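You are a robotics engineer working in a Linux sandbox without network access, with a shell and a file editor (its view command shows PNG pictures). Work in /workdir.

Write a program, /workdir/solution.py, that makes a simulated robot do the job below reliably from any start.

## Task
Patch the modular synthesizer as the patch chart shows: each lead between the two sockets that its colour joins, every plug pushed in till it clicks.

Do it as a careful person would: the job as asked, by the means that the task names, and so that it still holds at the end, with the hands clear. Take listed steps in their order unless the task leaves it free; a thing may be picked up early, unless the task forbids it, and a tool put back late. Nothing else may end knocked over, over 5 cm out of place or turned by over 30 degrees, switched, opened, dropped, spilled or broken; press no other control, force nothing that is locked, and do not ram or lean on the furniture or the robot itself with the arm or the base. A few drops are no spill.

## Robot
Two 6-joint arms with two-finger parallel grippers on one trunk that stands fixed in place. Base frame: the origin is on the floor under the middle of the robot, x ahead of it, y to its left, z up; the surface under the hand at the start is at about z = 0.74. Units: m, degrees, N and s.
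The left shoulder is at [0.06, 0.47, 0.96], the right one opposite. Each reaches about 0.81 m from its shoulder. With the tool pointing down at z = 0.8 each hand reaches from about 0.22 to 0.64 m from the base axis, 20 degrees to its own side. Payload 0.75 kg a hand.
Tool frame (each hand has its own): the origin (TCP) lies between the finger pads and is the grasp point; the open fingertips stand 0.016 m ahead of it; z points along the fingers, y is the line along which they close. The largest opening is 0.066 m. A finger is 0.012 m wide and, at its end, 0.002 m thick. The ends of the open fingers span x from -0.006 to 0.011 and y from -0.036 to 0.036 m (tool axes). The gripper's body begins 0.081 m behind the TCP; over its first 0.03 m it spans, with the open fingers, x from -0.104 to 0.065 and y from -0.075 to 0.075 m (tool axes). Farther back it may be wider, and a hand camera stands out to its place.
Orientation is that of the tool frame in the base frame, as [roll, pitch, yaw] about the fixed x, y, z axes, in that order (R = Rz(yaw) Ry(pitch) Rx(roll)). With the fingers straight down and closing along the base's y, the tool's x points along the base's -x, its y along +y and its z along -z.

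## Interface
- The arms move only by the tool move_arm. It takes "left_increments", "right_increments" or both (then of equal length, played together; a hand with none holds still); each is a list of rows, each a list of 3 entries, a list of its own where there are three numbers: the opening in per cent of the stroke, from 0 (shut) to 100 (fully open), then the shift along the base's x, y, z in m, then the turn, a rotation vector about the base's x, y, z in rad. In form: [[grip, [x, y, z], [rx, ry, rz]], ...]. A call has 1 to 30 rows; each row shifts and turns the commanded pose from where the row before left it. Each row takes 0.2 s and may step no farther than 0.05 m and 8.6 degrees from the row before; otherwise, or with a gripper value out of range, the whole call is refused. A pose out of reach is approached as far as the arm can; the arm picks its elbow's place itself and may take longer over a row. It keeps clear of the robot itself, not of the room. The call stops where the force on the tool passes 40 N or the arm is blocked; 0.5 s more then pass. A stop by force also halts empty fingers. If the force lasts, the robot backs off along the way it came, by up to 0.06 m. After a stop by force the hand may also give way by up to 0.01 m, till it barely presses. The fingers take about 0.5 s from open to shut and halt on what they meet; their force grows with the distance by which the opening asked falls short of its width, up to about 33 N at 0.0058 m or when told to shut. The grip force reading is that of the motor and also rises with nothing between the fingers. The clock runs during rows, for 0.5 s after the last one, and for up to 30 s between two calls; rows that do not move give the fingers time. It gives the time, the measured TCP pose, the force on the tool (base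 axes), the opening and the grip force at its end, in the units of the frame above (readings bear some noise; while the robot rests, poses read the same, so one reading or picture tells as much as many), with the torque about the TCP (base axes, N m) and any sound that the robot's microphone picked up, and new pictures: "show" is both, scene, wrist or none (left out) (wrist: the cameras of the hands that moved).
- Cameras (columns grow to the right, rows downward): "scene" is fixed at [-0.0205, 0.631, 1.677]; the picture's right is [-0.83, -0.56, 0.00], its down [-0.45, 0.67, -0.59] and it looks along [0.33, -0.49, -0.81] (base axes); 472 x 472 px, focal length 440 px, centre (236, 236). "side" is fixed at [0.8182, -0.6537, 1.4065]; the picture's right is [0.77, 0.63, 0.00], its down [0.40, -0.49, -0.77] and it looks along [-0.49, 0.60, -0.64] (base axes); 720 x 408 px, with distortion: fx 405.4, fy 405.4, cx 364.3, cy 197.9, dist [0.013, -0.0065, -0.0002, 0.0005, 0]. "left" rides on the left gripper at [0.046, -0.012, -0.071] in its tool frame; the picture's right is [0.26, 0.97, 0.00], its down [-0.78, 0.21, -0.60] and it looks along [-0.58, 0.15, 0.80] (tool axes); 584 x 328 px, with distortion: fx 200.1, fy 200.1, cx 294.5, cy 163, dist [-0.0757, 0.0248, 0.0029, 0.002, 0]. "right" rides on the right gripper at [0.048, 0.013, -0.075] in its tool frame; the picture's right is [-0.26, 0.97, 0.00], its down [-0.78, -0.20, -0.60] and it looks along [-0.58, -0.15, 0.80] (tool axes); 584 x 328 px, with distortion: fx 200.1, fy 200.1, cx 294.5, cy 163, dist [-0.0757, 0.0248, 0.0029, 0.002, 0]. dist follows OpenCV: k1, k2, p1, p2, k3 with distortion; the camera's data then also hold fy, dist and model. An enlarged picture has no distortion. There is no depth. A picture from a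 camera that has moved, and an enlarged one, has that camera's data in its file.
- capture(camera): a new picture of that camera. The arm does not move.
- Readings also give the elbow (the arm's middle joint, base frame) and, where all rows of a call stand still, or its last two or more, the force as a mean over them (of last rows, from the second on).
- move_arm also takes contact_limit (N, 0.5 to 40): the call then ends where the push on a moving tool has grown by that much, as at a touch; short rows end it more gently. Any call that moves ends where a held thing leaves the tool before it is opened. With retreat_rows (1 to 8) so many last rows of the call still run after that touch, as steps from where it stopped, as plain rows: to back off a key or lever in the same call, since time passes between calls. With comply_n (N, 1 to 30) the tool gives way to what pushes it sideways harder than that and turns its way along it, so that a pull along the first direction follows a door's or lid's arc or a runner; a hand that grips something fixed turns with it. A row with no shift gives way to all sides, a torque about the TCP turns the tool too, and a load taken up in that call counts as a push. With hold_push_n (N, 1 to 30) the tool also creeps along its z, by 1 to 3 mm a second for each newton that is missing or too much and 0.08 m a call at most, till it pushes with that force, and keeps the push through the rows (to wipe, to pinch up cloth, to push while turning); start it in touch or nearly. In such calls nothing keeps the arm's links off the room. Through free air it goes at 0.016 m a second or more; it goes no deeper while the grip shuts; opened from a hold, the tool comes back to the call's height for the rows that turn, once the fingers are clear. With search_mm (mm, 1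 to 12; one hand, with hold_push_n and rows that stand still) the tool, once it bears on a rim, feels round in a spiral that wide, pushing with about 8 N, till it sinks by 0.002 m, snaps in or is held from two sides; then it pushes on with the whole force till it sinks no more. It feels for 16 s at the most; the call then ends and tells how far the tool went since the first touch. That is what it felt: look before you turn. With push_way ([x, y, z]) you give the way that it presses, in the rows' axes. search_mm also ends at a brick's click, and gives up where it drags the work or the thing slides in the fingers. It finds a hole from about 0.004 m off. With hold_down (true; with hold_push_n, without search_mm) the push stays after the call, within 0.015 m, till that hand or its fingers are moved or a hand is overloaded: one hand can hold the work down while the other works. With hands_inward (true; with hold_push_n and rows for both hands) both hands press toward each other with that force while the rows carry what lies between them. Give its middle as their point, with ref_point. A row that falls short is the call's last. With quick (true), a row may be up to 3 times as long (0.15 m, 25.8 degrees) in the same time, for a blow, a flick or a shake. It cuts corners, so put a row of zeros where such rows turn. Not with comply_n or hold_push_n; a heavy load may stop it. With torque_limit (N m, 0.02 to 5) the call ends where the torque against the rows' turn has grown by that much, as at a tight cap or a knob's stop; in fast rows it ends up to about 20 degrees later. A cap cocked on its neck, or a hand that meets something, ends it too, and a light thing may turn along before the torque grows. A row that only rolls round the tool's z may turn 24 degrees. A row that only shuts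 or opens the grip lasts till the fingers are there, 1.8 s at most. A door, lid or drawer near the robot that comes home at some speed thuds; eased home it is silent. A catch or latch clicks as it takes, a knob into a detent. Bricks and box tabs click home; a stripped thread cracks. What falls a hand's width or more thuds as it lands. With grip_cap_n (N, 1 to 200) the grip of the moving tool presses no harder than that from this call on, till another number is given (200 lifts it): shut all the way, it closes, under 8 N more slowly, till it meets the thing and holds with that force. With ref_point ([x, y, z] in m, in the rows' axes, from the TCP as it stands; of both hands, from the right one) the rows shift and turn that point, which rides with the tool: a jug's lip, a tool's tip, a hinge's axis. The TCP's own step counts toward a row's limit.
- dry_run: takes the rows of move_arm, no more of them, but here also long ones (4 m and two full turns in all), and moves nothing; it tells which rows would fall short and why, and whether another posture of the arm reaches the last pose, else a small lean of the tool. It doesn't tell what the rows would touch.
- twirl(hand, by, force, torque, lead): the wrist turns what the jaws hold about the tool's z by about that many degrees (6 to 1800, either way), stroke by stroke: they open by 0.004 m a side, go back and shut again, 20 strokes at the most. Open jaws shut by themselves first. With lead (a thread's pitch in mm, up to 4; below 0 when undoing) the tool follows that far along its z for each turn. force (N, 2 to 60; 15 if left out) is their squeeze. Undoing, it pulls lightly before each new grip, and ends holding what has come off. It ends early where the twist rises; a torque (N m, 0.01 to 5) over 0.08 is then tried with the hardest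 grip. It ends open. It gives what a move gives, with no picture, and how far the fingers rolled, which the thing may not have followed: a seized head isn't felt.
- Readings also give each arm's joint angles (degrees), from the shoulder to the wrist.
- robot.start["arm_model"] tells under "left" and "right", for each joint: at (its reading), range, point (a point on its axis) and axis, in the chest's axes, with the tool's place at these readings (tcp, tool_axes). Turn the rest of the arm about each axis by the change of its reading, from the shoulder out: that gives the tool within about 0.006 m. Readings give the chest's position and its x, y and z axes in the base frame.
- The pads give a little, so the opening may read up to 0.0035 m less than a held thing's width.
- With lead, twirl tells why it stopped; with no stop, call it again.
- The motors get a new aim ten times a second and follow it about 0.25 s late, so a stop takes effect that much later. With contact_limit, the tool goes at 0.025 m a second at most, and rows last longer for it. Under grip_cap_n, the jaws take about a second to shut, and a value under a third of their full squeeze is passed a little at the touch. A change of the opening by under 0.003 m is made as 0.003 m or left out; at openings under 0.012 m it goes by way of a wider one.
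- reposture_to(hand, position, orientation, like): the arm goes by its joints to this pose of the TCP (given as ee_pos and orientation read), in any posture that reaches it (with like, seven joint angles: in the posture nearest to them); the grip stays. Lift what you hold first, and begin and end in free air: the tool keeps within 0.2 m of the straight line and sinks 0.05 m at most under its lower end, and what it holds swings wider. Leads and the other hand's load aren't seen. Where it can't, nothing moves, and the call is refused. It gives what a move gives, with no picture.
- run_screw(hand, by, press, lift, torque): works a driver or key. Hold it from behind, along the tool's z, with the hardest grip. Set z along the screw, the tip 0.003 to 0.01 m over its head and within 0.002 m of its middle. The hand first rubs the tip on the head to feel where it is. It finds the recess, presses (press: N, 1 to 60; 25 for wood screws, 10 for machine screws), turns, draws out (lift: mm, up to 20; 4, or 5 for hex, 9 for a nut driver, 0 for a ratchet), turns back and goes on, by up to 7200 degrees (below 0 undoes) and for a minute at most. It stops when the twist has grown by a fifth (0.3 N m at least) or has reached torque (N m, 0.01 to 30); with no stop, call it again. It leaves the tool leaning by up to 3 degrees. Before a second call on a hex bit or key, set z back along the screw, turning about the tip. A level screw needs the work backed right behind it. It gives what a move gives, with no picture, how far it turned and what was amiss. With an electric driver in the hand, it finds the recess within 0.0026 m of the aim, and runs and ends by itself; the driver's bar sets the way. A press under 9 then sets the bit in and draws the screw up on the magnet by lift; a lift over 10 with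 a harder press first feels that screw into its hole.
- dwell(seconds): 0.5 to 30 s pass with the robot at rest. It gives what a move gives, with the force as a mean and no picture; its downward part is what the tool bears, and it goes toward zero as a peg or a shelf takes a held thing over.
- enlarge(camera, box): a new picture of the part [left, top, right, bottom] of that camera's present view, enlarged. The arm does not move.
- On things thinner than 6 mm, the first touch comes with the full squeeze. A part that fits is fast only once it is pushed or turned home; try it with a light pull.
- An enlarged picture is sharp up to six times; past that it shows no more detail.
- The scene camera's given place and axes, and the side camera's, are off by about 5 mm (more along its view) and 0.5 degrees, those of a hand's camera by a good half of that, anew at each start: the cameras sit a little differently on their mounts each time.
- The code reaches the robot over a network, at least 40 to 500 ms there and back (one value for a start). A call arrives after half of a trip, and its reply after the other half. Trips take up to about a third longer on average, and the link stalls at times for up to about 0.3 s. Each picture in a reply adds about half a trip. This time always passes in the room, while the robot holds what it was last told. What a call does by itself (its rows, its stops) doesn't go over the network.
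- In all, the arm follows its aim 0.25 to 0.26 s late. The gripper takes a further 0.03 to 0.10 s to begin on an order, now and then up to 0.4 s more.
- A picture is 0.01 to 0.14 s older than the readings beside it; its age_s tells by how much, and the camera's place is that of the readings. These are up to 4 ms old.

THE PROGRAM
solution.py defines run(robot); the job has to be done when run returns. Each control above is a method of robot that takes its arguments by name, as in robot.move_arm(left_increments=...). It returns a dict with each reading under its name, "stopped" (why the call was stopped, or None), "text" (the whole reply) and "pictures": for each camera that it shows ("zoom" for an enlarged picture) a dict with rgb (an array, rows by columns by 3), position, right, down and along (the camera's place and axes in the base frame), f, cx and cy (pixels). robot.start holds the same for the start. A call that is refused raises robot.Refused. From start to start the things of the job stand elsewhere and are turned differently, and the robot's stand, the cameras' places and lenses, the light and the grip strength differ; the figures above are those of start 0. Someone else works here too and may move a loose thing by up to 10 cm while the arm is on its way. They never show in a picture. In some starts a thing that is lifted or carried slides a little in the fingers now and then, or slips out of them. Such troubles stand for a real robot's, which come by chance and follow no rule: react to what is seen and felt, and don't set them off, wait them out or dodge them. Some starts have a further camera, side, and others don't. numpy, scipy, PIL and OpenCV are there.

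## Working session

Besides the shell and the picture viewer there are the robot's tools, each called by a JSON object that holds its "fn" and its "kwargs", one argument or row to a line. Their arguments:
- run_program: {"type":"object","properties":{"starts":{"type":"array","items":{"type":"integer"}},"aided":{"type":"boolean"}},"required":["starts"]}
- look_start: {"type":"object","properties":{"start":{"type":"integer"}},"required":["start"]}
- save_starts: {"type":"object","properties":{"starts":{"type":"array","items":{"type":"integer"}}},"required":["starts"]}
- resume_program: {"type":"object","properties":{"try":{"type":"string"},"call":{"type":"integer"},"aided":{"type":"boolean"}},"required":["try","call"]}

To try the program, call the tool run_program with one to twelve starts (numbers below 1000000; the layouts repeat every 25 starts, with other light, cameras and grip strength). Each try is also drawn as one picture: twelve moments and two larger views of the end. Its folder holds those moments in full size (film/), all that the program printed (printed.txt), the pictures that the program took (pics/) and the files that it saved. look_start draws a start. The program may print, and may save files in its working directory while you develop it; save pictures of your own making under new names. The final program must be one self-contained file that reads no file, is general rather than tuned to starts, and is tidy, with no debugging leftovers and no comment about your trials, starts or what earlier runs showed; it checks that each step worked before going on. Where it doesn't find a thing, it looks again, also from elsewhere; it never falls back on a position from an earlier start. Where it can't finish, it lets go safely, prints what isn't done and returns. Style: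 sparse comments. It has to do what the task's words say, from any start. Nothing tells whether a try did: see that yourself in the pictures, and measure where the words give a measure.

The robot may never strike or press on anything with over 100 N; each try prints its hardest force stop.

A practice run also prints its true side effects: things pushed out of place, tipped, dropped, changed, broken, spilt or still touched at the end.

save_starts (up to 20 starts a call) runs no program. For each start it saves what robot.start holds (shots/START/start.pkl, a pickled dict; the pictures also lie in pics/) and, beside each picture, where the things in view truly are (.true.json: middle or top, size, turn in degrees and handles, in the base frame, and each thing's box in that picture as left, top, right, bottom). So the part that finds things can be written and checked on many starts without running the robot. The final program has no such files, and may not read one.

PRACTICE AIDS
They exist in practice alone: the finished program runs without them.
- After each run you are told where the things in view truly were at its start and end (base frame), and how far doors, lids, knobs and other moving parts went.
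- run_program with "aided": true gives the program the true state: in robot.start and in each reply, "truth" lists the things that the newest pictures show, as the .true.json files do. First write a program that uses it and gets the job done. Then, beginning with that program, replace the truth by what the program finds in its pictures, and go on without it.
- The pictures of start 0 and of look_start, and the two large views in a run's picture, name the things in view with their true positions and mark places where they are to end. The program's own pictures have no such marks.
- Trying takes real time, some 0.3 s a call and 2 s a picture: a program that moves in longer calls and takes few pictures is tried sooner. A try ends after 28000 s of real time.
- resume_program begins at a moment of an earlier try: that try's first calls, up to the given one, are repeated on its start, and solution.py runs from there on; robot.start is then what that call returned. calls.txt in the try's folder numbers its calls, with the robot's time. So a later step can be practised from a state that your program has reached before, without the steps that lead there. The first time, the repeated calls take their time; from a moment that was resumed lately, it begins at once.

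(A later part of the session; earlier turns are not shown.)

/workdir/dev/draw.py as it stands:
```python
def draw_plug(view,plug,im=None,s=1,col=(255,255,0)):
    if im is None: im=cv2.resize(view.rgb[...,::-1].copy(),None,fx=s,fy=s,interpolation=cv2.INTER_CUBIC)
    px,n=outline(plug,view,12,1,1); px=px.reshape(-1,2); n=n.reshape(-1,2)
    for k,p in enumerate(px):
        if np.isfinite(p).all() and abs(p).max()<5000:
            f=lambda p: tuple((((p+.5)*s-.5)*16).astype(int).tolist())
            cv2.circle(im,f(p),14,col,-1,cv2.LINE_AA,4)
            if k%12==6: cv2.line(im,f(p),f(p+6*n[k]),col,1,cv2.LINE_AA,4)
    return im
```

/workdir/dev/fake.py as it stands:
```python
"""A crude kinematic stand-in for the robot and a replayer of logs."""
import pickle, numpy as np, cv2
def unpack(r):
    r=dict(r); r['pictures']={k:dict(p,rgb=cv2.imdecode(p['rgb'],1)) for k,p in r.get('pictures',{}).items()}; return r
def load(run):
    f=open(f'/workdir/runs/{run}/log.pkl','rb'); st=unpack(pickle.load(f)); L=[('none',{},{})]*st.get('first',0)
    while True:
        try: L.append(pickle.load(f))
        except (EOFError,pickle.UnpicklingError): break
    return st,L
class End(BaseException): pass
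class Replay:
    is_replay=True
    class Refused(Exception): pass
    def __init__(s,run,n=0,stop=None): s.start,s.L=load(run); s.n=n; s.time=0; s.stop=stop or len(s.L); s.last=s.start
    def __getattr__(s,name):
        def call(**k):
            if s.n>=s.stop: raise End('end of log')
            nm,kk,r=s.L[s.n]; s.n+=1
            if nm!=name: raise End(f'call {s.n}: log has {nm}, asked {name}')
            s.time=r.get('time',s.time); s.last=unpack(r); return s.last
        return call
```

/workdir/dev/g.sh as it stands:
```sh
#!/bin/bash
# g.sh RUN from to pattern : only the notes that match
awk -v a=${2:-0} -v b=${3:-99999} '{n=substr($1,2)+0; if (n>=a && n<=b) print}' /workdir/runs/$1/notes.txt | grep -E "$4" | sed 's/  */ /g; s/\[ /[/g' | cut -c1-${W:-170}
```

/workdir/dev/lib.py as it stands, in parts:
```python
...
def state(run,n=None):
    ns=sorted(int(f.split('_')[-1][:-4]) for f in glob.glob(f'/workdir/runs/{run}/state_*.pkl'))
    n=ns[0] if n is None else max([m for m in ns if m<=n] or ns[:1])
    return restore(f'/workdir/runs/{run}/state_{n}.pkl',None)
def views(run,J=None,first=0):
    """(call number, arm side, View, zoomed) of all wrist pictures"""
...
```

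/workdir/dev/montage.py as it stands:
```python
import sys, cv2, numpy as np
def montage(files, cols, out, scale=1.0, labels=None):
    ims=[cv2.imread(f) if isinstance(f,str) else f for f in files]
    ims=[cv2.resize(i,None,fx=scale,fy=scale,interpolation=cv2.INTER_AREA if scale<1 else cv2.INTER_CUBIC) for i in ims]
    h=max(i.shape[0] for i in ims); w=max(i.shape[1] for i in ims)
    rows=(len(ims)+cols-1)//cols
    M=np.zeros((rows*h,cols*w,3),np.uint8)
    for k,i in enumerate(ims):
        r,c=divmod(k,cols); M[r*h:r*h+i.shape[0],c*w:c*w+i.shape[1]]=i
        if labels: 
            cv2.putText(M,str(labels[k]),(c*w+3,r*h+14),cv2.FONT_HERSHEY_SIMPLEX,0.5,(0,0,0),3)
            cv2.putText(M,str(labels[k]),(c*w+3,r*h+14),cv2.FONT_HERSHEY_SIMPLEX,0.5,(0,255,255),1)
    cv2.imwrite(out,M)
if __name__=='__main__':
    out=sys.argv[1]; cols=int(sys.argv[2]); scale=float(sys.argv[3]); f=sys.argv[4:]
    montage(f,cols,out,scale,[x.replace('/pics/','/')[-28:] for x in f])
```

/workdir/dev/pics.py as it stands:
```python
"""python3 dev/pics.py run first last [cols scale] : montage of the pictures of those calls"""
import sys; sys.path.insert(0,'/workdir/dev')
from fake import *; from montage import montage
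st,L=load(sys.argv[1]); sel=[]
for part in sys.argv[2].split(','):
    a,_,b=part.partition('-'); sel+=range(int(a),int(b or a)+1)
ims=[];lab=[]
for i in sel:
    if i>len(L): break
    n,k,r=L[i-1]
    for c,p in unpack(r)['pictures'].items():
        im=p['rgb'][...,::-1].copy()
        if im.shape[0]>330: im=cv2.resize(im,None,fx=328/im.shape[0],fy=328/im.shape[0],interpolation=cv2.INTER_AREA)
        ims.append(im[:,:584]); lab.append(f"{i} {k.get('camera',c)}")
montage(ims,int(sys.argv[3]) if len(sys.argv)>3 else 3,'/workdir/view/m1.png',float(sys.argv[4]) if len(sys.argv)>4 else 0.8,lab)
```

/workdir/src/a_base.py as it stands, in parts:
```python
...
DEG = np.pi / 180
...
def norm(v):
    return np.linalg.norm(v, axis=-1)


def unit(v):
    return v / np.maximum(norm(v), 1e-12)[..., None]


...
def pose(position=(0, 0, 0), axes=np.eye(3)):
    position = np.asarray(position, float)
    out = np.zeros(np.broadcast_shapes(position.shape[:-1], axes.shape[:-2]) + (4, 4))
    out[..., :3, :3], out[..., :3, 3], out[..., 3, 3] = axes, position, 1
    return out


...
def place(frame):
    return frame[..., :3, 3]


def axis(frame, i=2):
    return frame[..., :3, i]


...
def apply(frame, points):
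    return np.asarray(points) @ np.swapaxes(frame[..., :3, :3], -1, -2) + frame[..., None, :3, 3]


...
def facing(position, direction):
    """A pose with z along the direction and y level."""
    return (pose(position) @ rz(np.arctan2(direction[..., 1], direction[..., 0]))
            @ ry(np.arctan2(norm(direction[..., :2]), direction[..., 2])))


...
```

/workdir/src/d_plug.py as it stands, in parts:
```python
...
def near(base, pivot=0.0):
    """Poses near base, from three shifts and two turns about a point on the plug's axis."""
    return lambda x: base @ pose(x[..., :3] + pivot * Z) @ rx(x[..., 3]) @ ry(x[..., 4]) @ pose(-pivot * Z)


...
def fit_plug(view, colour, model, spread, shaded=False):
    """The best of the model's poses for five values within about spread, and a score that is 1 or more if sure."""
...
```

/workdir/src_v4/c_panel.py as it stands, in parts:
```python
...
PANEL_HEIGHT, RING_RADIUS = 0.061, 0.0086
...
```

View /workdir/view/m1.png

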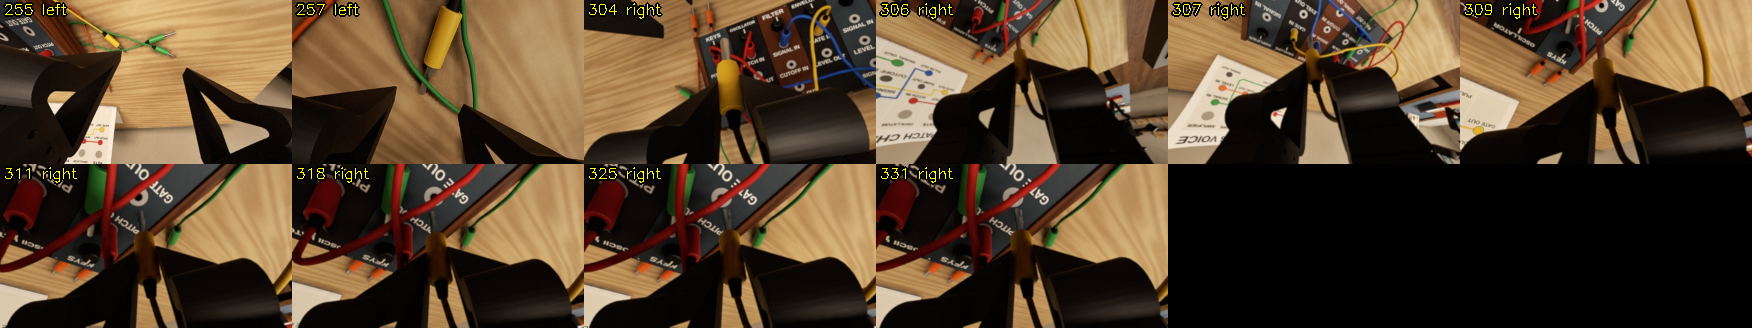

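```bash
cd /workdir/dev; W=130 ./g.sh 019_start7 330 357 'ring |press|rebound|stands|sweep|heard' | cut -d' ' -f1,3- | tr '\n' ';' | cut -c1-1300; echo; W=130 ./g.sh 019_start7 616 672 'ring |press|rebound|stands|sweep|heard|stalled' | cut -d' ' -f1,3- | tr '\n' ';'| cut -c1-2200; python3 pics.py 019_start7 330,348-350,617,623,625,641-643,659-661 4 0.8; grep -h rebound ../runs/019_start*/notes.txt | awk '{printf "%s/%s ", $4, $5}'
```

```text
[330 ring [-0.62 -0.14 0. ] 1.0 tip [3.18 -2.51 15.68];[334 press 2.50 [-1.2 -2.03 24.11] [2. 0.8 1.5] 2;[335 press 2.50 [-0.91 -1.46 19.18] [4.8 4.4 4.9] 2;[336 press 7 [-0.98 -1.37 15.37] [-2.9 -1.3 5.4] 2;[337 press 12 [-0.64 -1.08 12.36] [-0.1 0.9 12.2] 2;[338 press 17 [-0.15 -0.98 9.47] [1.1 2. 18. ] 2;[339 press 20 [-0.31 -1.37 6.29] [5. 7.7 20. ] 2;[340 press 23 [-0.3 -1.27 4.78] [4.2 6. 23.3] 2;[341 press 25 [-0.43 -1.35 1.2 ] [-2.8 -2.1 23.5] 2;[342 rebound 0.07 25;[350 stands (0, 1) [0.79 0.06 -2.5 ] 1.31;[354 press 6 [0.25 -0.28 6.65] [2.3 -2. 10.8] 2;[355 # None ['heard: snap'];[355 press 14 [0.08 0.2 4.4 ] [4.6 -3.4 16.5] 3;[356 rebound -0.10 14;

[618 ring [0.49 0. 0. ] 0.81666666 tip [-1.04 -3.88 14.38];[621 press 2.50 [0.98 0.98 29.74] [0.3 1.2 8.6] 5;[623 ring [0.77 0.05 0. ] 0.7930215 tip [-0.24 -1.45 -0.35];[623 stalled [-0.18 -0.18 0.35];[625 ring [0.44 0.15 0. ] 0.8833333 tip [0.32 1.91 11.74];[629 press 2.50 [-1.07 -1.47 21.69] [-0.5 -0.9 1.4] 5;[630 press 7 [-0.59 -0.99 16.29] [-0.1 1. 6.4] 5;[631 press 12 [-0.76 -1.61 11.28] [-0.4 -2.1 12.4] 5;[632 press 17 [-0.9 -1.32 6.18] [0. -1.1 16.8] 5;[633 press 20 [-0.16 -1.45 2.87] [1.6 0.7 25.2] 5;[634 press 23 [0.05 -1.46 2.06] [-1.4 -2. 27.2] 5;[635 press 25 [-0.04 -1.48 0.75] [-2.8 -1.9 29.4] 5;[636 rebound 0.30 25;[643 stands (4, 1) [-0.45 -0.67 -4.67] 1.18;[647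 press 6 [0.96 -0.4 7.33] [0.9 -0.6 12.6] 5;[648 press 14 [1.07 -0.3 7.13] [0.9 0.1 22.4] 5;[649 press 20 [0.96 -0.82 6.91] [0.4 0.4 25.8] 5;[650 press 25 [0.75 -1.21 6.31] [-2. -2.9 29.8] 5;[651 press 29 [0.65 -1.4 5.82] [-2.8 -2.7 33.5] 5;[652 press 32 [0.65 -1.61 5.61] [-3.8 -4.9 34.6] 5;[653 rebound 0.61 32;[661 stands (4, 1) [-0.04 -1.04 -0.83] 1.36;[665 press 6 [0.37 -1.29 3.23] [-4.7 -3.1 13.2] 5;[666 press 14 [0.37 -1.5 3.03] [-0.1 -0.9 21.8] 5;[667 press 20 [0.48 -1.4 2.93] [-4.4 -3.8 27.4] 5;[668 press 25 [0.37 -1.62 2.71] [-1.5 -1.2 32. ] 5;[669 press 29 [0.36 -2.19 2.63] [-4.4 -3.3 34.4] 5;[670 press 32 [0.14 -2.32 2.1 ] [-0.6 -0.8 38.1] 5;[671 rebound 0.70 32;
-0.07/17 -0.19/20 -0.22/17 -0.10/17 0.10/17 0.10/17 0.00/23 0.10/17 -0.22/17 -0.20/17 -0.13/20 -0.20/20 0.43/17 0.20/17 0.44/20 0.42/20 0.41/20 0.31/20 -0.12/20 0.08/20 0.11/12 0.09/20 0.19/17 0.19/17 0.30/17 0.21/17 -0.09/17 0.20/17 0.07/25 -0.10/14 0.19/23 0.20/23 0.30/25 0.61/32 0.70/32 0.12/17 0.20/23 
```

View /workdir/view/m1.png

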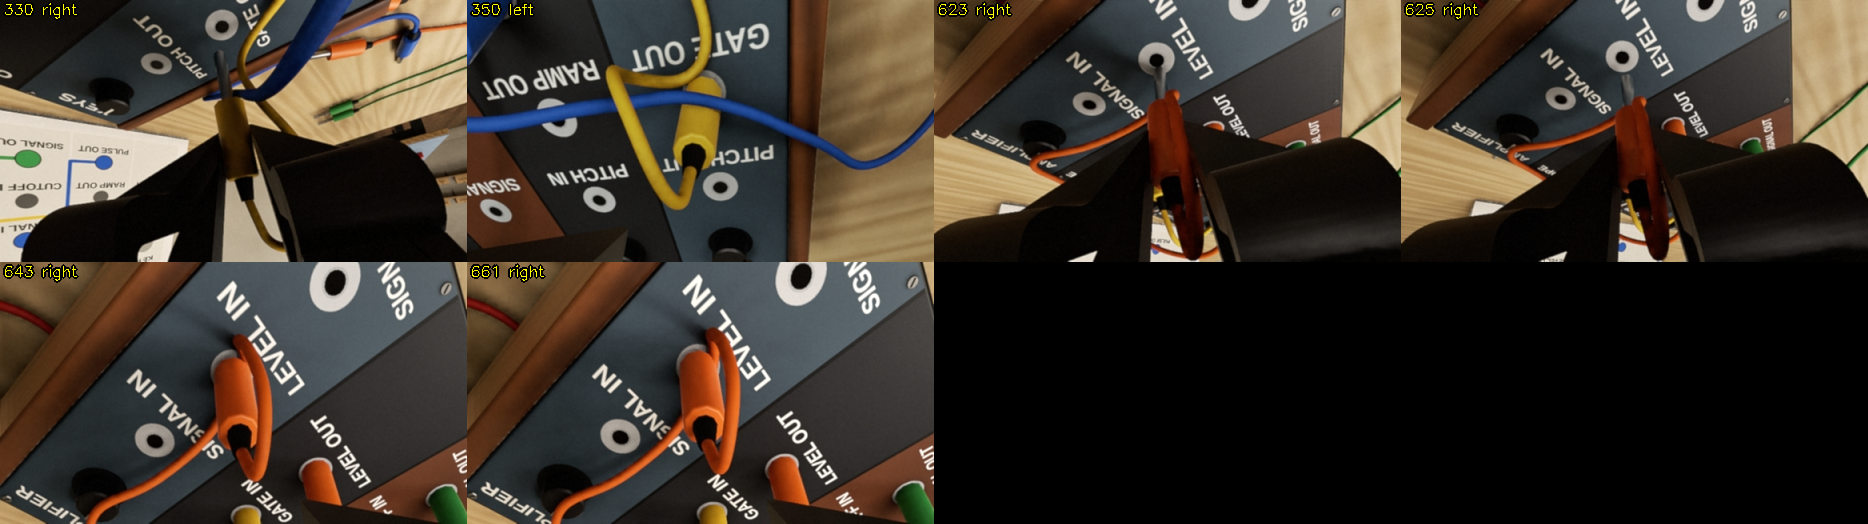

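```bash
cd /workdir/dev; for s in 50 4 6 7; do echo -n "$s: "; awk '/review/{on=1} /find|insert plan/{on=0} on&&/stands/' ../runs/019_start$s/notes.txt | sed -E 's/.*stands \(([0-9]), ([0-9])\) \[ *(\S+) +(\S+) +(\S+) *\] (.*)/\1\2:\5\/\6/' | awk -F'[:/]' '{printf "%s:%.1f/%.1f ", $1,-$2,$3}'; echo; grep review ../runs/019_start$s/notes.txt | sed -E 's/.*review //; s/, //g; s/\)\(/ /g' | tr '\n' ' '; echo; done
python3 - <<'EOF'
from lib import *
for s in (50,4,6,7):
    st,L=load(f'019_start{s}'); out=[]
    for i,(n,k,r) in enumerate(L,1):
        T=[t for t in r.get('truth') or [] if t['name'].endswith('plug')]
        for t in T:
            if t['centre'][2]>1.27:
                m=[u for u in T if u['name']==t['name'] and u is not t]
                if m and (not out or out[-1][0]<i-5): out.append((i,t['name'][0],round(t['centre'][2]*1000),round(t['tilt']),round(m[0]['centre'][2]*1000),round(m[0]['tilt']),round(norm(np.subtract(m[0]['centre'],t['centre'])[:2])*1000)))
    print(out)
EOF
```

```text
50: 20:0.6/1.5 12:0.7/1.3 10:1.2/1.6 00:2.0/1.7 01:1.8/1.7 22:1.7/1.7 20:1.9/1.4 12:-1.1/1.6 10:1.1/1.6 00:0.7/1.6 01:1.6/1.2 22:-0.2/1.3 20:-3.6/0.8 30:0.8/1.5 22:1.5/1.3 40:1.9/1.5 31:1.6/1.6 41:2.7/1.5 20:0.6/1.2 30:-0.1/1.6 22:3.7/1.1 40:-0.5/1.3 31:-0.3/1.4 41:19.0/0.2 
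[(11 12 21 42)] [(11 21)] [(11 21)] [(11)] 
4: 20:-0.6/1.7 12:-0.7/1.4 10:0.2/1.2 00:-0.5/1.7 01:-0.2/1.3 22:-0.5/1.4 20:1.9/1.6 12:1.8/1.3 10:2.7/1.5 00:0.6/1.6 01:12.0/0.3 22:1.1/1.3 20:0.7/1.0 30:0.1/1.5 22:0.7/1.3 40:1.2/1.5 20:1.9/1.4 30:2.0/1.6 22:0.8/1.5 40:-1.4/1.1 20:-1.0/1.8 12:-0.7/1.4 10:0.0/1.3 00:-0.5/1.8 01:-0.4/1.3 22:-0.7/1.4 20:1.6/1.6 12:1.8/1.3 10:2.2/1.5 00:-0.6/1.6 01:17.2/0.1 22:-0.7/1.3 20:-3.4/1.1 30:0.3/1.5 22:1.7/1.3 40:1.5/1.5 20:1.6/1.4 30:2.0/1.6 22:0.4/1.5 40:-2.8/1.1 
[(11 21 31 42)] [(11 21 31 41)] [(11 21 31 41)] [(11 21 31)] [(11 21 31 42)] [(11 21 31 41)] [(11 21 31 41)] [(11 21 31)] 
6: 10:1.7/1.7 00:1.6/1.3 01:2.2/1.6 22:1.4/1.6 10:2.6/1.7 00:2.2/1.7 01:1.9/1.2 22:0.8/1.5 30:0.6/1.7 22:0.5/1.6 40:-0.9/1.6 31:1.2/1.5 41:-1.1/1.7 30:1.7/1.7 22:0.0/1.6 40:-0.5/1.5 31:-0.4/1.0 41:7.8/0.8 10:2.4/1.7 00:2.0/1.3 01:2.6/1.7 22:1.9/1.6 10:2.4/1.7 00:2.0/1.6 01:1.7/1.2 22:0.1/1.5 30:-2.4/1.3 22:-0.6/1.0 40:-0.8/1.7 31:0.1/1.7 41:-1.0/1.8 30:1.9/1.7 22:-0.0/1.0 40:0.3/1.4 31:-0.2/1.2 41:0.8/0.8 
[(11 12 20 21 42)] [(11 12 20 21)] [(11 12 20 21)] [(11 12 20)] [(11 12 20 21 42)] [(11 12 20 21)] [(11 20 21)] [(11 12 20 21)] 
7: 12:0.1/1.6 01:0.1/1.4 22:-0.4/1.6 12:1.5/1.4 01:2.3/1.3 22:0.2/1.3 30:0.8/1.6 22:1.0/1.5 31:-0.2/1.6 41:3.1/1.4 30:2.1/1.7 22:1.1/1.2 31:2.0/1.5 41:17.5/0.2 12:0.1/1.6 01:-1.6/1.6 22:-0.8/1.8 20:-0.5/1.3 12:1.9/1.3 01:1.3/1.0 22:0.7/1.5 20:1.0/1.4 30:0.9/1.6 22:0.5/1.5 31:0.7/1.7 41:3.7/1.5 20:2.0/1.2 40:1.7/1.6 30:2.2/1.6 22:1.2/1.3 31:2.2/1.5 41:19.2/0.2 20:1.0/1.2 40:1.1/1.4 
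[(10 11 20 21 42)] [(00 10 11 20 21 40)] [(00 11 21 40)] [(00 10 11 20 21 40)] [(10 11 21 42)] [(00 10 11 21)] [(00 10 11 21)] [(10 11 21)] 
[(53, 'b', 1286, 136, 783, 3, 54), (134, 'r', 1282, 135, 786, 1, 81), (217, 'y', 1283, 134, 784, 4, 89), (299, 'g', 1284, 135, 783, 3, 66), (390, 'o', 1279, 137, 778, 4, 49), (429, 'o', 1282, 134, 788, 7, 76)]
[(44, 'b', 1280, 141, 777, 10, 29), (137, 'r', 1284, 144, 781, 3, 47), (239, 'y', 1283, 134, 777, 14, 9), (353, 'g', 1285, 135, 827, 47, 122)]
[(149, 'r', 1278, 146, 778, 9, 46), (232, 'y', 1282, 136, 783, 3, 93), (362, 'g', 1284, 136, 792, 11, 50), (442, 'o', 1280, 135, 778, 4, 46)]
[(38, 'b', 1282, 135, 778, 4, 47), (246, 'y', 1285, 135, 782, 19, 11), (369, 'g', 1286, 134, 785, 3, 65), (496, 'o', 1282, 135, 780, 5, 67)]
```

```bash
cd /workdir/dev; cat > closelib.py <<'EOF'
from lib import *
import re
def build():
    S=[]
    for run in sorted(glob.glob('/workdir/runs/018_*')+glob.glob('/workdir/runs/019_*')+glob.glob('/workdir/runs/02*')):
        run=os.path.basename(run); items={}
        for l in open(f'/workdir/runs/{run}/notes.txt'):
            m=re.match(r'\[(\d+) \d+s\] find (\w+)',l)
            if m: colour=m[2]
            m=re.match(r'\[(\d+) \d+s\] close \[(.*?)\] (\S+) \[(.*?)\] (\S+)',l)
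            if m: items[int(m[1])]=(colour,np.array(m[2].split(),float)/1000,np.array(m[4].split(),float),float(m[5]))
        if not items: continue
        J=state(run); st,L=load(run)
        for i,s,v,z in views(run,J):
            if i in items and z:
                colour,p,a,score=items[i]; T=[]
                for j in range(i-1,max(i-4,0),-1):
                    T=[t for t in L[j][2].get('truth') or [] if t['name']==colour+' synthesizer plug']
                    if T: break
                T=sorted(T,key=lambda t:norm(np.array(t['centre'])-p))
                if not T or norm(np.array(T[0]['centre'])-p)>0.05: continue
                rgb=v.rgb; v.rgb=None
                S.append(dict(run=run,n=i,colour=colour,p=p,a=a,score=score,truth=T[0],view=dict(v.__dict__),png=cv2.imencode('.png',np.ascontiguousarray(rgb))[1],panel=state(run,i).panel))
    pickle.dump(S,open('close.pkl','wb'))
def cview(d):
    v=object.__new__(View); v.__dict__.update(d['view']); v.rgb=cv2.imdecode(d['png'],1); return v
if __name__=='__main__': build()
S=pickle.load(open('close.pkl','rb'))
EOF
export OMP_NUM_THREADS=1 OPENBLAS_NUM_THREADS=1; time python3 closelib.py; cat > tl.py <<'EOF'
from closelib import *
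from multiprocessing import Pool
def one(i):
    d=S[i]; v=cview(d); base=facing(d['p'],unit(d['a'])); ray=unit(d['p']-place(v.pose)); table=place(d['panel'])[2]-PANEL_HEIGHT
    out=[]
    for rise,slope in ((0.012,0.2),(0.025,0.5)):
        def model(x): return pose(x[...,:1]*ray/ray[2])@near(base)(x*[0,1,1,1,1])
        plug,score=fit_plug(v,d['colour'],model,[rise,0.003,0.006,0.1,slope])
        c=apply(plug,[[0,0,0.00975]])[0]; out+= [(c[2]-table)*1000,np.arccos(-axis(plug)[2])/DEG,score]
    return [(d['truth']['centre'][2]-0.74)*1000,d['truth']['tilt'],d['score']]+out
if __name__=='__main__':
    with Pool(2) as p: R=np.array(p.map(one,range(len(S))))
    flat=R[:,0]<8.6; print(len(R),flat.sum())
    for k in (3,6): print(np.percentile(R[flat,k]-R[flat,0],[0,2,10,50,90,98,100]),np.percentile(R[flat,k+1]-R[flat,1],[0,2,10,50,90,98,100]),np.percentile(R[flat,k+2]-R[flat,2],[2,50,98]))
    for i in np.nonzero(R[:,0]>9.6)[0]: print(S[i]['run'][-7:],S[i]['n'],R[i].round(1))
EOF
time python3 tl.py
```

```text
real	0m23.282s
user	0m21.738s
sys	0m1.137s
multiprocessing.pool.RemoteTraceback: 
"""
Traceback (most recent call last):
  File "/workdir/dev/tl.py", line 8, in one
    plug,score=fit_plug(v,d['colour'],model,[rise,0.003,0.006,0.1,slope])
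               ~~~~~~~~^^^^^^^^^^^^^^^^^^^^^^^^^^^^^^^^^^^^^^^^^^^^^^^^^^
  File "<string>", line 691, in fit_plug
  File "/workdir/dev/tl.py", line 7, in model
    def model(x): return pose(x[...,:1]*ray/ray[2])@near(base)(x*[0,1,1,1,1])
                                                               ~^~~~~~~~~~~~
ValueError: operands could not be broadcast together with shapes (7,) (5,) 
"""

The above exception was the direct cause of the following exception:

Traceback (most recent call last):
  File "/workdir/dev/tl.py", line 12, in <module>
    with Pool(2) as p: R=np.array(p.map(one,range(len(S))))
                                  ~~~~~^^^^^^^^^^^^^^^^^^^
ValueError: operands could not be broadcast together with shapes (7,) (5,) 

real	0m0.930s
user	0m1.103s
sys	0m0.137s
```

```bash
cd /workdir/dev; export OMP_NUM_THREADS=1 OPENBLAS_NUM_THREADS=1; sed -i 's/(x\*\[0,1,1,1,1\])/(x[...,:5]*[0,1,1,1,1])/' tl.py; time python3 tl.py 2>&1 | tail -32
```

```text
start51 429 [68.  90.   1.1 72.5 90.7  1.1 73.5 91.   1. ]
start51 431 [68.  90.   1.1 72.4 88.4  1.1 74.3 86.7  1.1]
start51 433 [68.  90.   1.1 72.3 89.3  1.1 73.1 88.7  1. ]
start54 217 [21.  59.   0.8 29.9 47.1  0.9 31.3 46.8  0.9]
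start54 318 [11.  81.   1.1 12.6 86.3  1.1 13.1 85.6  1.1]
start54 409 [69.  89.   1.  70.4 65.9  1.1 70.4 64.9  1.1]
start54 411 [69.  89.   0.8 75.4 81.3  0.8 75.2 82.2  0.9]
start54 442 [ 77.  102.    1.1  80.7  98.9   1.1  79.8  95.3   1.1]
start59 170 [72.  70.   0.9 73.7 83.7  0.9 73.5 70.4  1. ]
start59 172 [72.  70.   1.  70.4 84.1  1.  73.3 70.4  0.9]
start59 419 [10.  86.   1.   9.9 85.9  1.  10.3 85.6  0.9]
start71 102 [20.  62.   1.  18.7 83.7  1.  18.9 63.7  1. ]
start71 112 [20.  62.   1.  18.9 86.4  1.  19.5 70.   1. ]
start71 122 [20.  62.   1.  19.  85.7  1.  18.9 70.   1. ]
start71 132 [20.  62.   1.  18.9 87.3  1.  20.3 70.6  1. ]
start71 142 [20.  62.   1.  17.6 86.4  1.  19.7 69.1  1. ]
_start4 347 [12.  76.   1.1 12.9 77.7  1.2 13.5 76.9  1.2]
start50 236 [12.  76.   1.1 14.8 76.   1.  17.3 74.5  1. ]
_start6 122 [11.  77.   1.1 10.  80.3  1.1 11.3 78.2  1.1]
_start7 427 [18.  90.   1.  19.  89.9  1.1 19.4 89.3  1.1]
_start7 429 [18.  90.   1.1 17.1 91.1  1.2 19.5 89.   1.2]
_start7 431 [18.  90.   1.  18.3 90.6  1.  19.4 90.   1. ]
_start7 442 [18.  90.   1.  19.  89.8  1.1 19.3 89.3  1.1]
_start7 444 [18.  90.   1.1 17.3 90.8  1.2 19.5 89.3  1.1]
_start7 446 [18.  90.   1.  18.7 90.3  1.  19.7 89.8  1. ]
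_start7 456 [18.  90.   1.  18.1 90.8  1.1 19.  89.7  1.1]
_start7 458 [18.  90.   1.  18.8 90.1  1.  19.6 89.6  1. ]
_start7 469 [18.  90.   1.  18.9 89.9  1.1 19.2 89.6  1.1]
_start7 479 [18.  91.   1.  18.3 91.4  1.1 18.6 91.   1.1]
_start7 517 [24.  53.   0.8  9.  89.4  0.8 14.1 86.3  0.8]
_start7 519 [ 24.   53.    0.9  22.5  91.8   0.9  32.4 105.8   0.8]
_start7 548 [12.  81.   1.1 12.1 82.4  1.1 15.4 80.4  1. ]
real	0m56.080s
user	1m48.151s
sys	0m1.997s
```

```bash
cd /workdir/dev; export OMP_NUM_THREADS=1 OPENBLAS_NUM_THREADS=1; sed -i 's/^    for i in np.nonzero.*$/    pickle.dump(R,open("tl.pkl","wb"))/' tl.py; python3 tl.py 2>&1 | tail -3; python3 - <<'EOF'
from closelib import *
R=pickle.load(open('tl.pkl','rb')); flat=R[:,0]<8.6
old=np.array([(d['p']+0.00975*d['a'])[2]-(place(d['panel'])[2]-PANEL_HEIGHT) for d in S])*1000
print('old',np.percentile((old-R[:,0])[flat],[0,2,10,50,90,98,100]))
for i in np.nonzero(flat&((abs(R[:,6]-R[:,0])>5)|(abs(R[:,7]-R[:,1])>12)))[0]: print(S[i]['run'][-7:],S[i]['n'],R[i].round(1))
EOF
```

```text
255 206
[-2.2  -1.48 -0.49  0.89  3.28  5.37  5.92] [-8.   -2.12 -0.92  0.29  1.04  1.39  1.95] [-0.05  0.    0.02]
[-3.11 -2.18 -0.76  0.98  4.46  6.48  7.62] [-11.51  -9.84  -2.68   0.09   0.98   1.31   1.68] [-0.08 -0.    0.03]
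old [-1.4  -1.04 -0.55  0.09  1.01  1.37  1.53]
start59 598 [ 7.  90.   1.  11.8 89.7  1.  12.9 89.4  1. ]
start63 307 [ 7.  90.   1.1  8.6 89.3  1.1 12.3 86.9  1. ]
_start4 212 [ 7.  90.   1.1 12.6 88.5  1.1 14.2 87.5  1. ]
_start4 509 [ 8.  90.   1.1 12.9 90.4  1.1 13.5 89.9  1.1]
_start4 536 [ 7.  90.   1.1 12.  89.8  1.1 13.5 86.4  1.1]
_start4 550 [ 7.  90.   1.1 12.2 89.6  1.1 13.4 88.8  1.1]
_start4 590 [ 7.  90.   1.1 12.9 89.7  1.1 14.  89.1  1.1]
_start4 604 [ 7.  90.   1.1 12.1 89.6  1.1 13.2 87.5  1.1]
_start4 618 [ 7.  90.   1.1 12.6 89.5  1.1 13.5 89.   1.1]
_start4 632 [ 7.  90.   1.1 12.9 89.7  1.1 14.6 86.5  1.1]
_start4 646 [ 7.  90.   1.1 12.4 89.3  1.1 13.3 88.8  1.1]
_start4 660 [ 7.  90.   1.1 12.2 89.7  1.1 13.2 89.1  1.1]
_start6 85 [ 8.  90.   1.1 12.  89.   1.  13.  88.3  1. ]
_start6 250 [ 8.  86.   1.1 12.3 84.9  1.1 13.3 84.3  1.1]
_start7 240 [ 8.  89.   1.1 11.7 87.1  1.1 13.1 86.   1. ]
_start7 565 [ 7.  90.   1.1 11.2 88.6  1.1 12.3 87.7  1.1]
```

```bash
cd /workdir; ls; wc -l src/*; ls dev | tr '\n' ' '; cat src/a_base.py
```

```text
dev
pics
runs
shots
solution.py
src
src_v1
src_v2
src_v3
src_v4
start0
view
  197 src/a_base.py
  127 src/b_arm.py
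  205 src/c_panel.py
  202 src/d_plug.py
  333 src/e_rig.py
  107 src/f_find.py
  297 src/g_hand.py
  350 src/h_job.py
 1818 total
an1.py an2.py an3.py an4.py an5.py barrel_px.pkl barrel_px2.pkl bg_px.pkl both.py build.py c1.py c2.py c3.py c4.py c5.py c6.py c7.py c8.py cal_004_start11.pkl cal_004_start2.pkl cam.py close.pkl closelib.py core0.py draw.py e1.py e10.py e2.py e3.py e4.py e5.py e6.py e7.py e8.py e9.py edit.py ev.py f1.py fake.py g.sh gd.py h6.py h7.py h8.py h9.py hand.pkl handlib.py harness.py kin.py lay.py layouts.pkl lib.py map25.py mkhand.py mkhand2.py montage.py n.sh p1.py panel.py pics.py resume.py s1.py sn.py t1.py t2.py t3.py t4.py t5.py t6.py t7.py t8.py tc.py th.pkl th.py th2.py tl.pkl tl.py tr.py truths.py u1.py white.pkl x10.py x11.py x12.py x13.py x14.py x2.py x3.py x4.py x5.py x6.py x7.py x8.py x9.py """Patch the modular synthesizer as its chart shows.

Both arms are first calibrated against the socket rings. A plug is then picked up by its pin, passed
to the other hand, which takes the barrel from behind, and pushed into its socket till it clicks.
"""
import cv2
import numpy as np
from scipy import ndimage
from scipy.optimize import least_squares
from scipy.spatial.transform import Rotation

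X, Y, Z = np.eye(3)
DEG = np.pi / 180
random = np.random.default_rng(0)


class Failed(Exception):
    pass


class Unreachable(Failed):
    pass


class Stopped(Failed):
    pass


class GiveUp(Exception):
    pass


# ---------------------------------------------------------------- geometry (poses are 4 x 4, batched)

def norm(v):
    return np.linalg.norm(v, axis=-1)


def unit(v):
    return v / np.maximum(norm(v), 1e-12)[..., None]


def dot(a, b):
    return (a * b).sum(-1)


def over(x):
    return np.maximum(x, 0)


def vec(*parts):
    return np.stack(np.broadcast_arrays(*parts), -1).astype(float)


def pose(position=(0, 0, 0), axes=np.eye(3)):
    position = np.asarray(position, float)
    out = np.zeros(np.broadcast_shapes(position.shape[:-1], axes.shape[:-2]) + (4, 4))
    out[..., :3, :3], out[..., :3, 3], out[..., 3, 3] = axes, position, 1
    return out


def spin(angle, i, j):
    out = pose(np.zeros(np.shape(angle) + (3,)))
    out[..., i, i] = out[..., j, j] = np.cos(angle)
    out[..., j, i], out[..., i, j] = np.sin(angle), -np.sin(angle)
    return out


def rx(angle):
    return spin(angle, 1, 2)


def ry(angle):
    return spin(angle, 2, 0)


def rz(angle):
    return spin(angle, 0, 1)


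def place(frame):
    return frame[..., :3, 3]


def axis(frame, i=2):
    return frame[..., :3, i]


def inv(frame):
    axes = np.swapaxes(frame[..., :3, :3], -1, -2)
    return pose(-(axes @ frame[..., :3, 3:])[..., 0], axes)


def apply(frame, points):
    return np.asarray(points) @ np.swapaxes(frame[..., :3, :3], -1, -2) + frame[..., None, :3, 3]


def nudge(six):
    return pose(six[..., :3], Rotation.from_rotvec(six[..., 3:]).as_matrix())


def between(a, b):
    step = inv(a) @ b
    return np.concatenate([place(step), Rotation.from_matrix(step[..., :3, :3]).as_rotvec()], -1)


def turn_between(a, b):
    return Rotation.from_matrix(b[..., :3, :3] @ np.swapaxes(a[..., :3, :3], -1, -2)).as_rotvec()


def facing(position, direction):
    """A pose with z along the direction and y level."""
    return (pose(position) @ rz(np.arctan2(direction[..., 1], direction[..., 0]))
            @ ry(np.arctan2(norm(direction[..., :2]), direction[..., 2])))


def box_distance(points, low, high):
    out = np.maximum(low - points, points - high)
    return norm(over(out)) + np.minimum(out.max(-1), 0)


def rod_distance(points, a, b):
    share = np.clip((points - a) @ (b - a) / dot(b - a, b - a), 0, 1)
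    return norm(points - a - share[..., None] * (b - a))


def minimise(cost, middle, spread, rounds=14, size=300, first=1500):
    """Evolutionary search; cost takes a batch of parameter rows."""
    middle, spread = np.array(middle, float), np.array(spread, float)
    pool = np.vstack([middle, middle + spread * random.uniform(-1, 1, (first, len(middle)))])
    costs = cost(pool)
    for turn in range(rounds):
        keep = np.argsort(costs)[:max(size // (3 + turn), 12)]
        pool, costs = pool[keep], costs[keep]
        a, b, c = pool[random.integers(len(pool), size=(3, size))]
        young = a + (b - c) * random.uniform(0, 1, (size, 1))
        young += spread * random.normal(size=young.shape) * 0.12 * 0.7 ** turn
        pool, costs = np.vstack([pool, young]), np.concatenate([costs, cost(young)])
    return pool[costs.argmin()], costs.min()


# ---------------------------------------------------------------- pictures

def camera_pose(picture):
    axes = np.stack([picture['right'], picture['down'], picture['along']], 1)
    return pose(picture['position'], Rotation.from_matrix(axes).as_matrix())


def sample(image, pixels):
    flat = np.nan_to_num(pixels, nan=-9).clip(-9, 9999).astype(np.float32).reshape(-1, pixels.shape[-2], 2)
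    parts = [cv2.remap(image, part, None, cv2.INTER_LINEAR) for part in np.array_split(flat, len(flat) // 30000 + 1)]
    return np.concatenate(parts).reshape(pixels.shape[:-1] + image.shape[2:])


def blur(image, sigma):
    return cv2.GaussianBlur(image.astype(np.float32), (0, 0), sigma)


def chroma(rgb):
    """log(red / green) + i log(green / blue), with the camera's tone curve taken out."""
    rgb = rgb.astype(np.float32)
    return np.log((rgb + 4) / (315 - rgb)) @ np.complex64([1, 1j - 1, -1j])


class View:
    def __init__(self, picture, frame, cast=0):
        self.rgb, self.pose, self.cast = np.asarray(picture['rgb']), frame, cast
        self.f = np.array([picture['f'], picture.get('fy', picture['f'])], float)
        self.centre = np.array([picture['cx'], picture['cy']], float)
        self.dist = np.array(picture.get('dist', np.zeros(5)), float)
        self.size = np.array(self.rgb.shape[1::-1])

    def project(self, points, frame=None):
        frame = self.pose if frame is None else frame
        local = (points - place(frame)) @ frame[:3, :3]
        flat = local[..., :2] / np.where(local[..., 2:] > 0.005, local[..., 2:], np.nan)
        if self.dist.any():
            k1, k2, p1, p2, k3 = self.dist
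            x, y = flat[..., 0], flat[..., 1]
            r = x * x + y * y
            gain = 1 + r * (k1 + r * (k2 + r * k3)) + 2 * (p1 * y + p2 * x)
            flat = flat * gain[..., None] + r[..., None] * [p2, p1]
        return flat * self.f + self.centre

    def rays(self, pixels):
        flat = (np.reshape(pixels, (-1, 1, 2)) - self.centre) / self.f
        flat = cv2.undistortPointsIter(flat, np.eye(3), self.dist, None, None, (cv2.TERM_CRITERIA_COUNT, 25, 0))
        return unit(np.c_[flat[:, 0], np.ones(len(flat))] @ self.pose[:3, :3].T)

    def shows(self, points, border=0):
        pixels = self.project(points)
        return ((pixels >= border) & (pixels <= self.size - 1 - border)).all(-1)

    def rectify(self, plane, half, step):
        """The picture laid on the x-y plane of a pose; returns it with each pixel's place in that plane."""
        grid = vec(*np.meshgrid(*(np.arange(-h, h, step) for h in half), indexing='ij'), 0)
        return sample(self.rgb, self.project(apply(plane, grid))), grid
```

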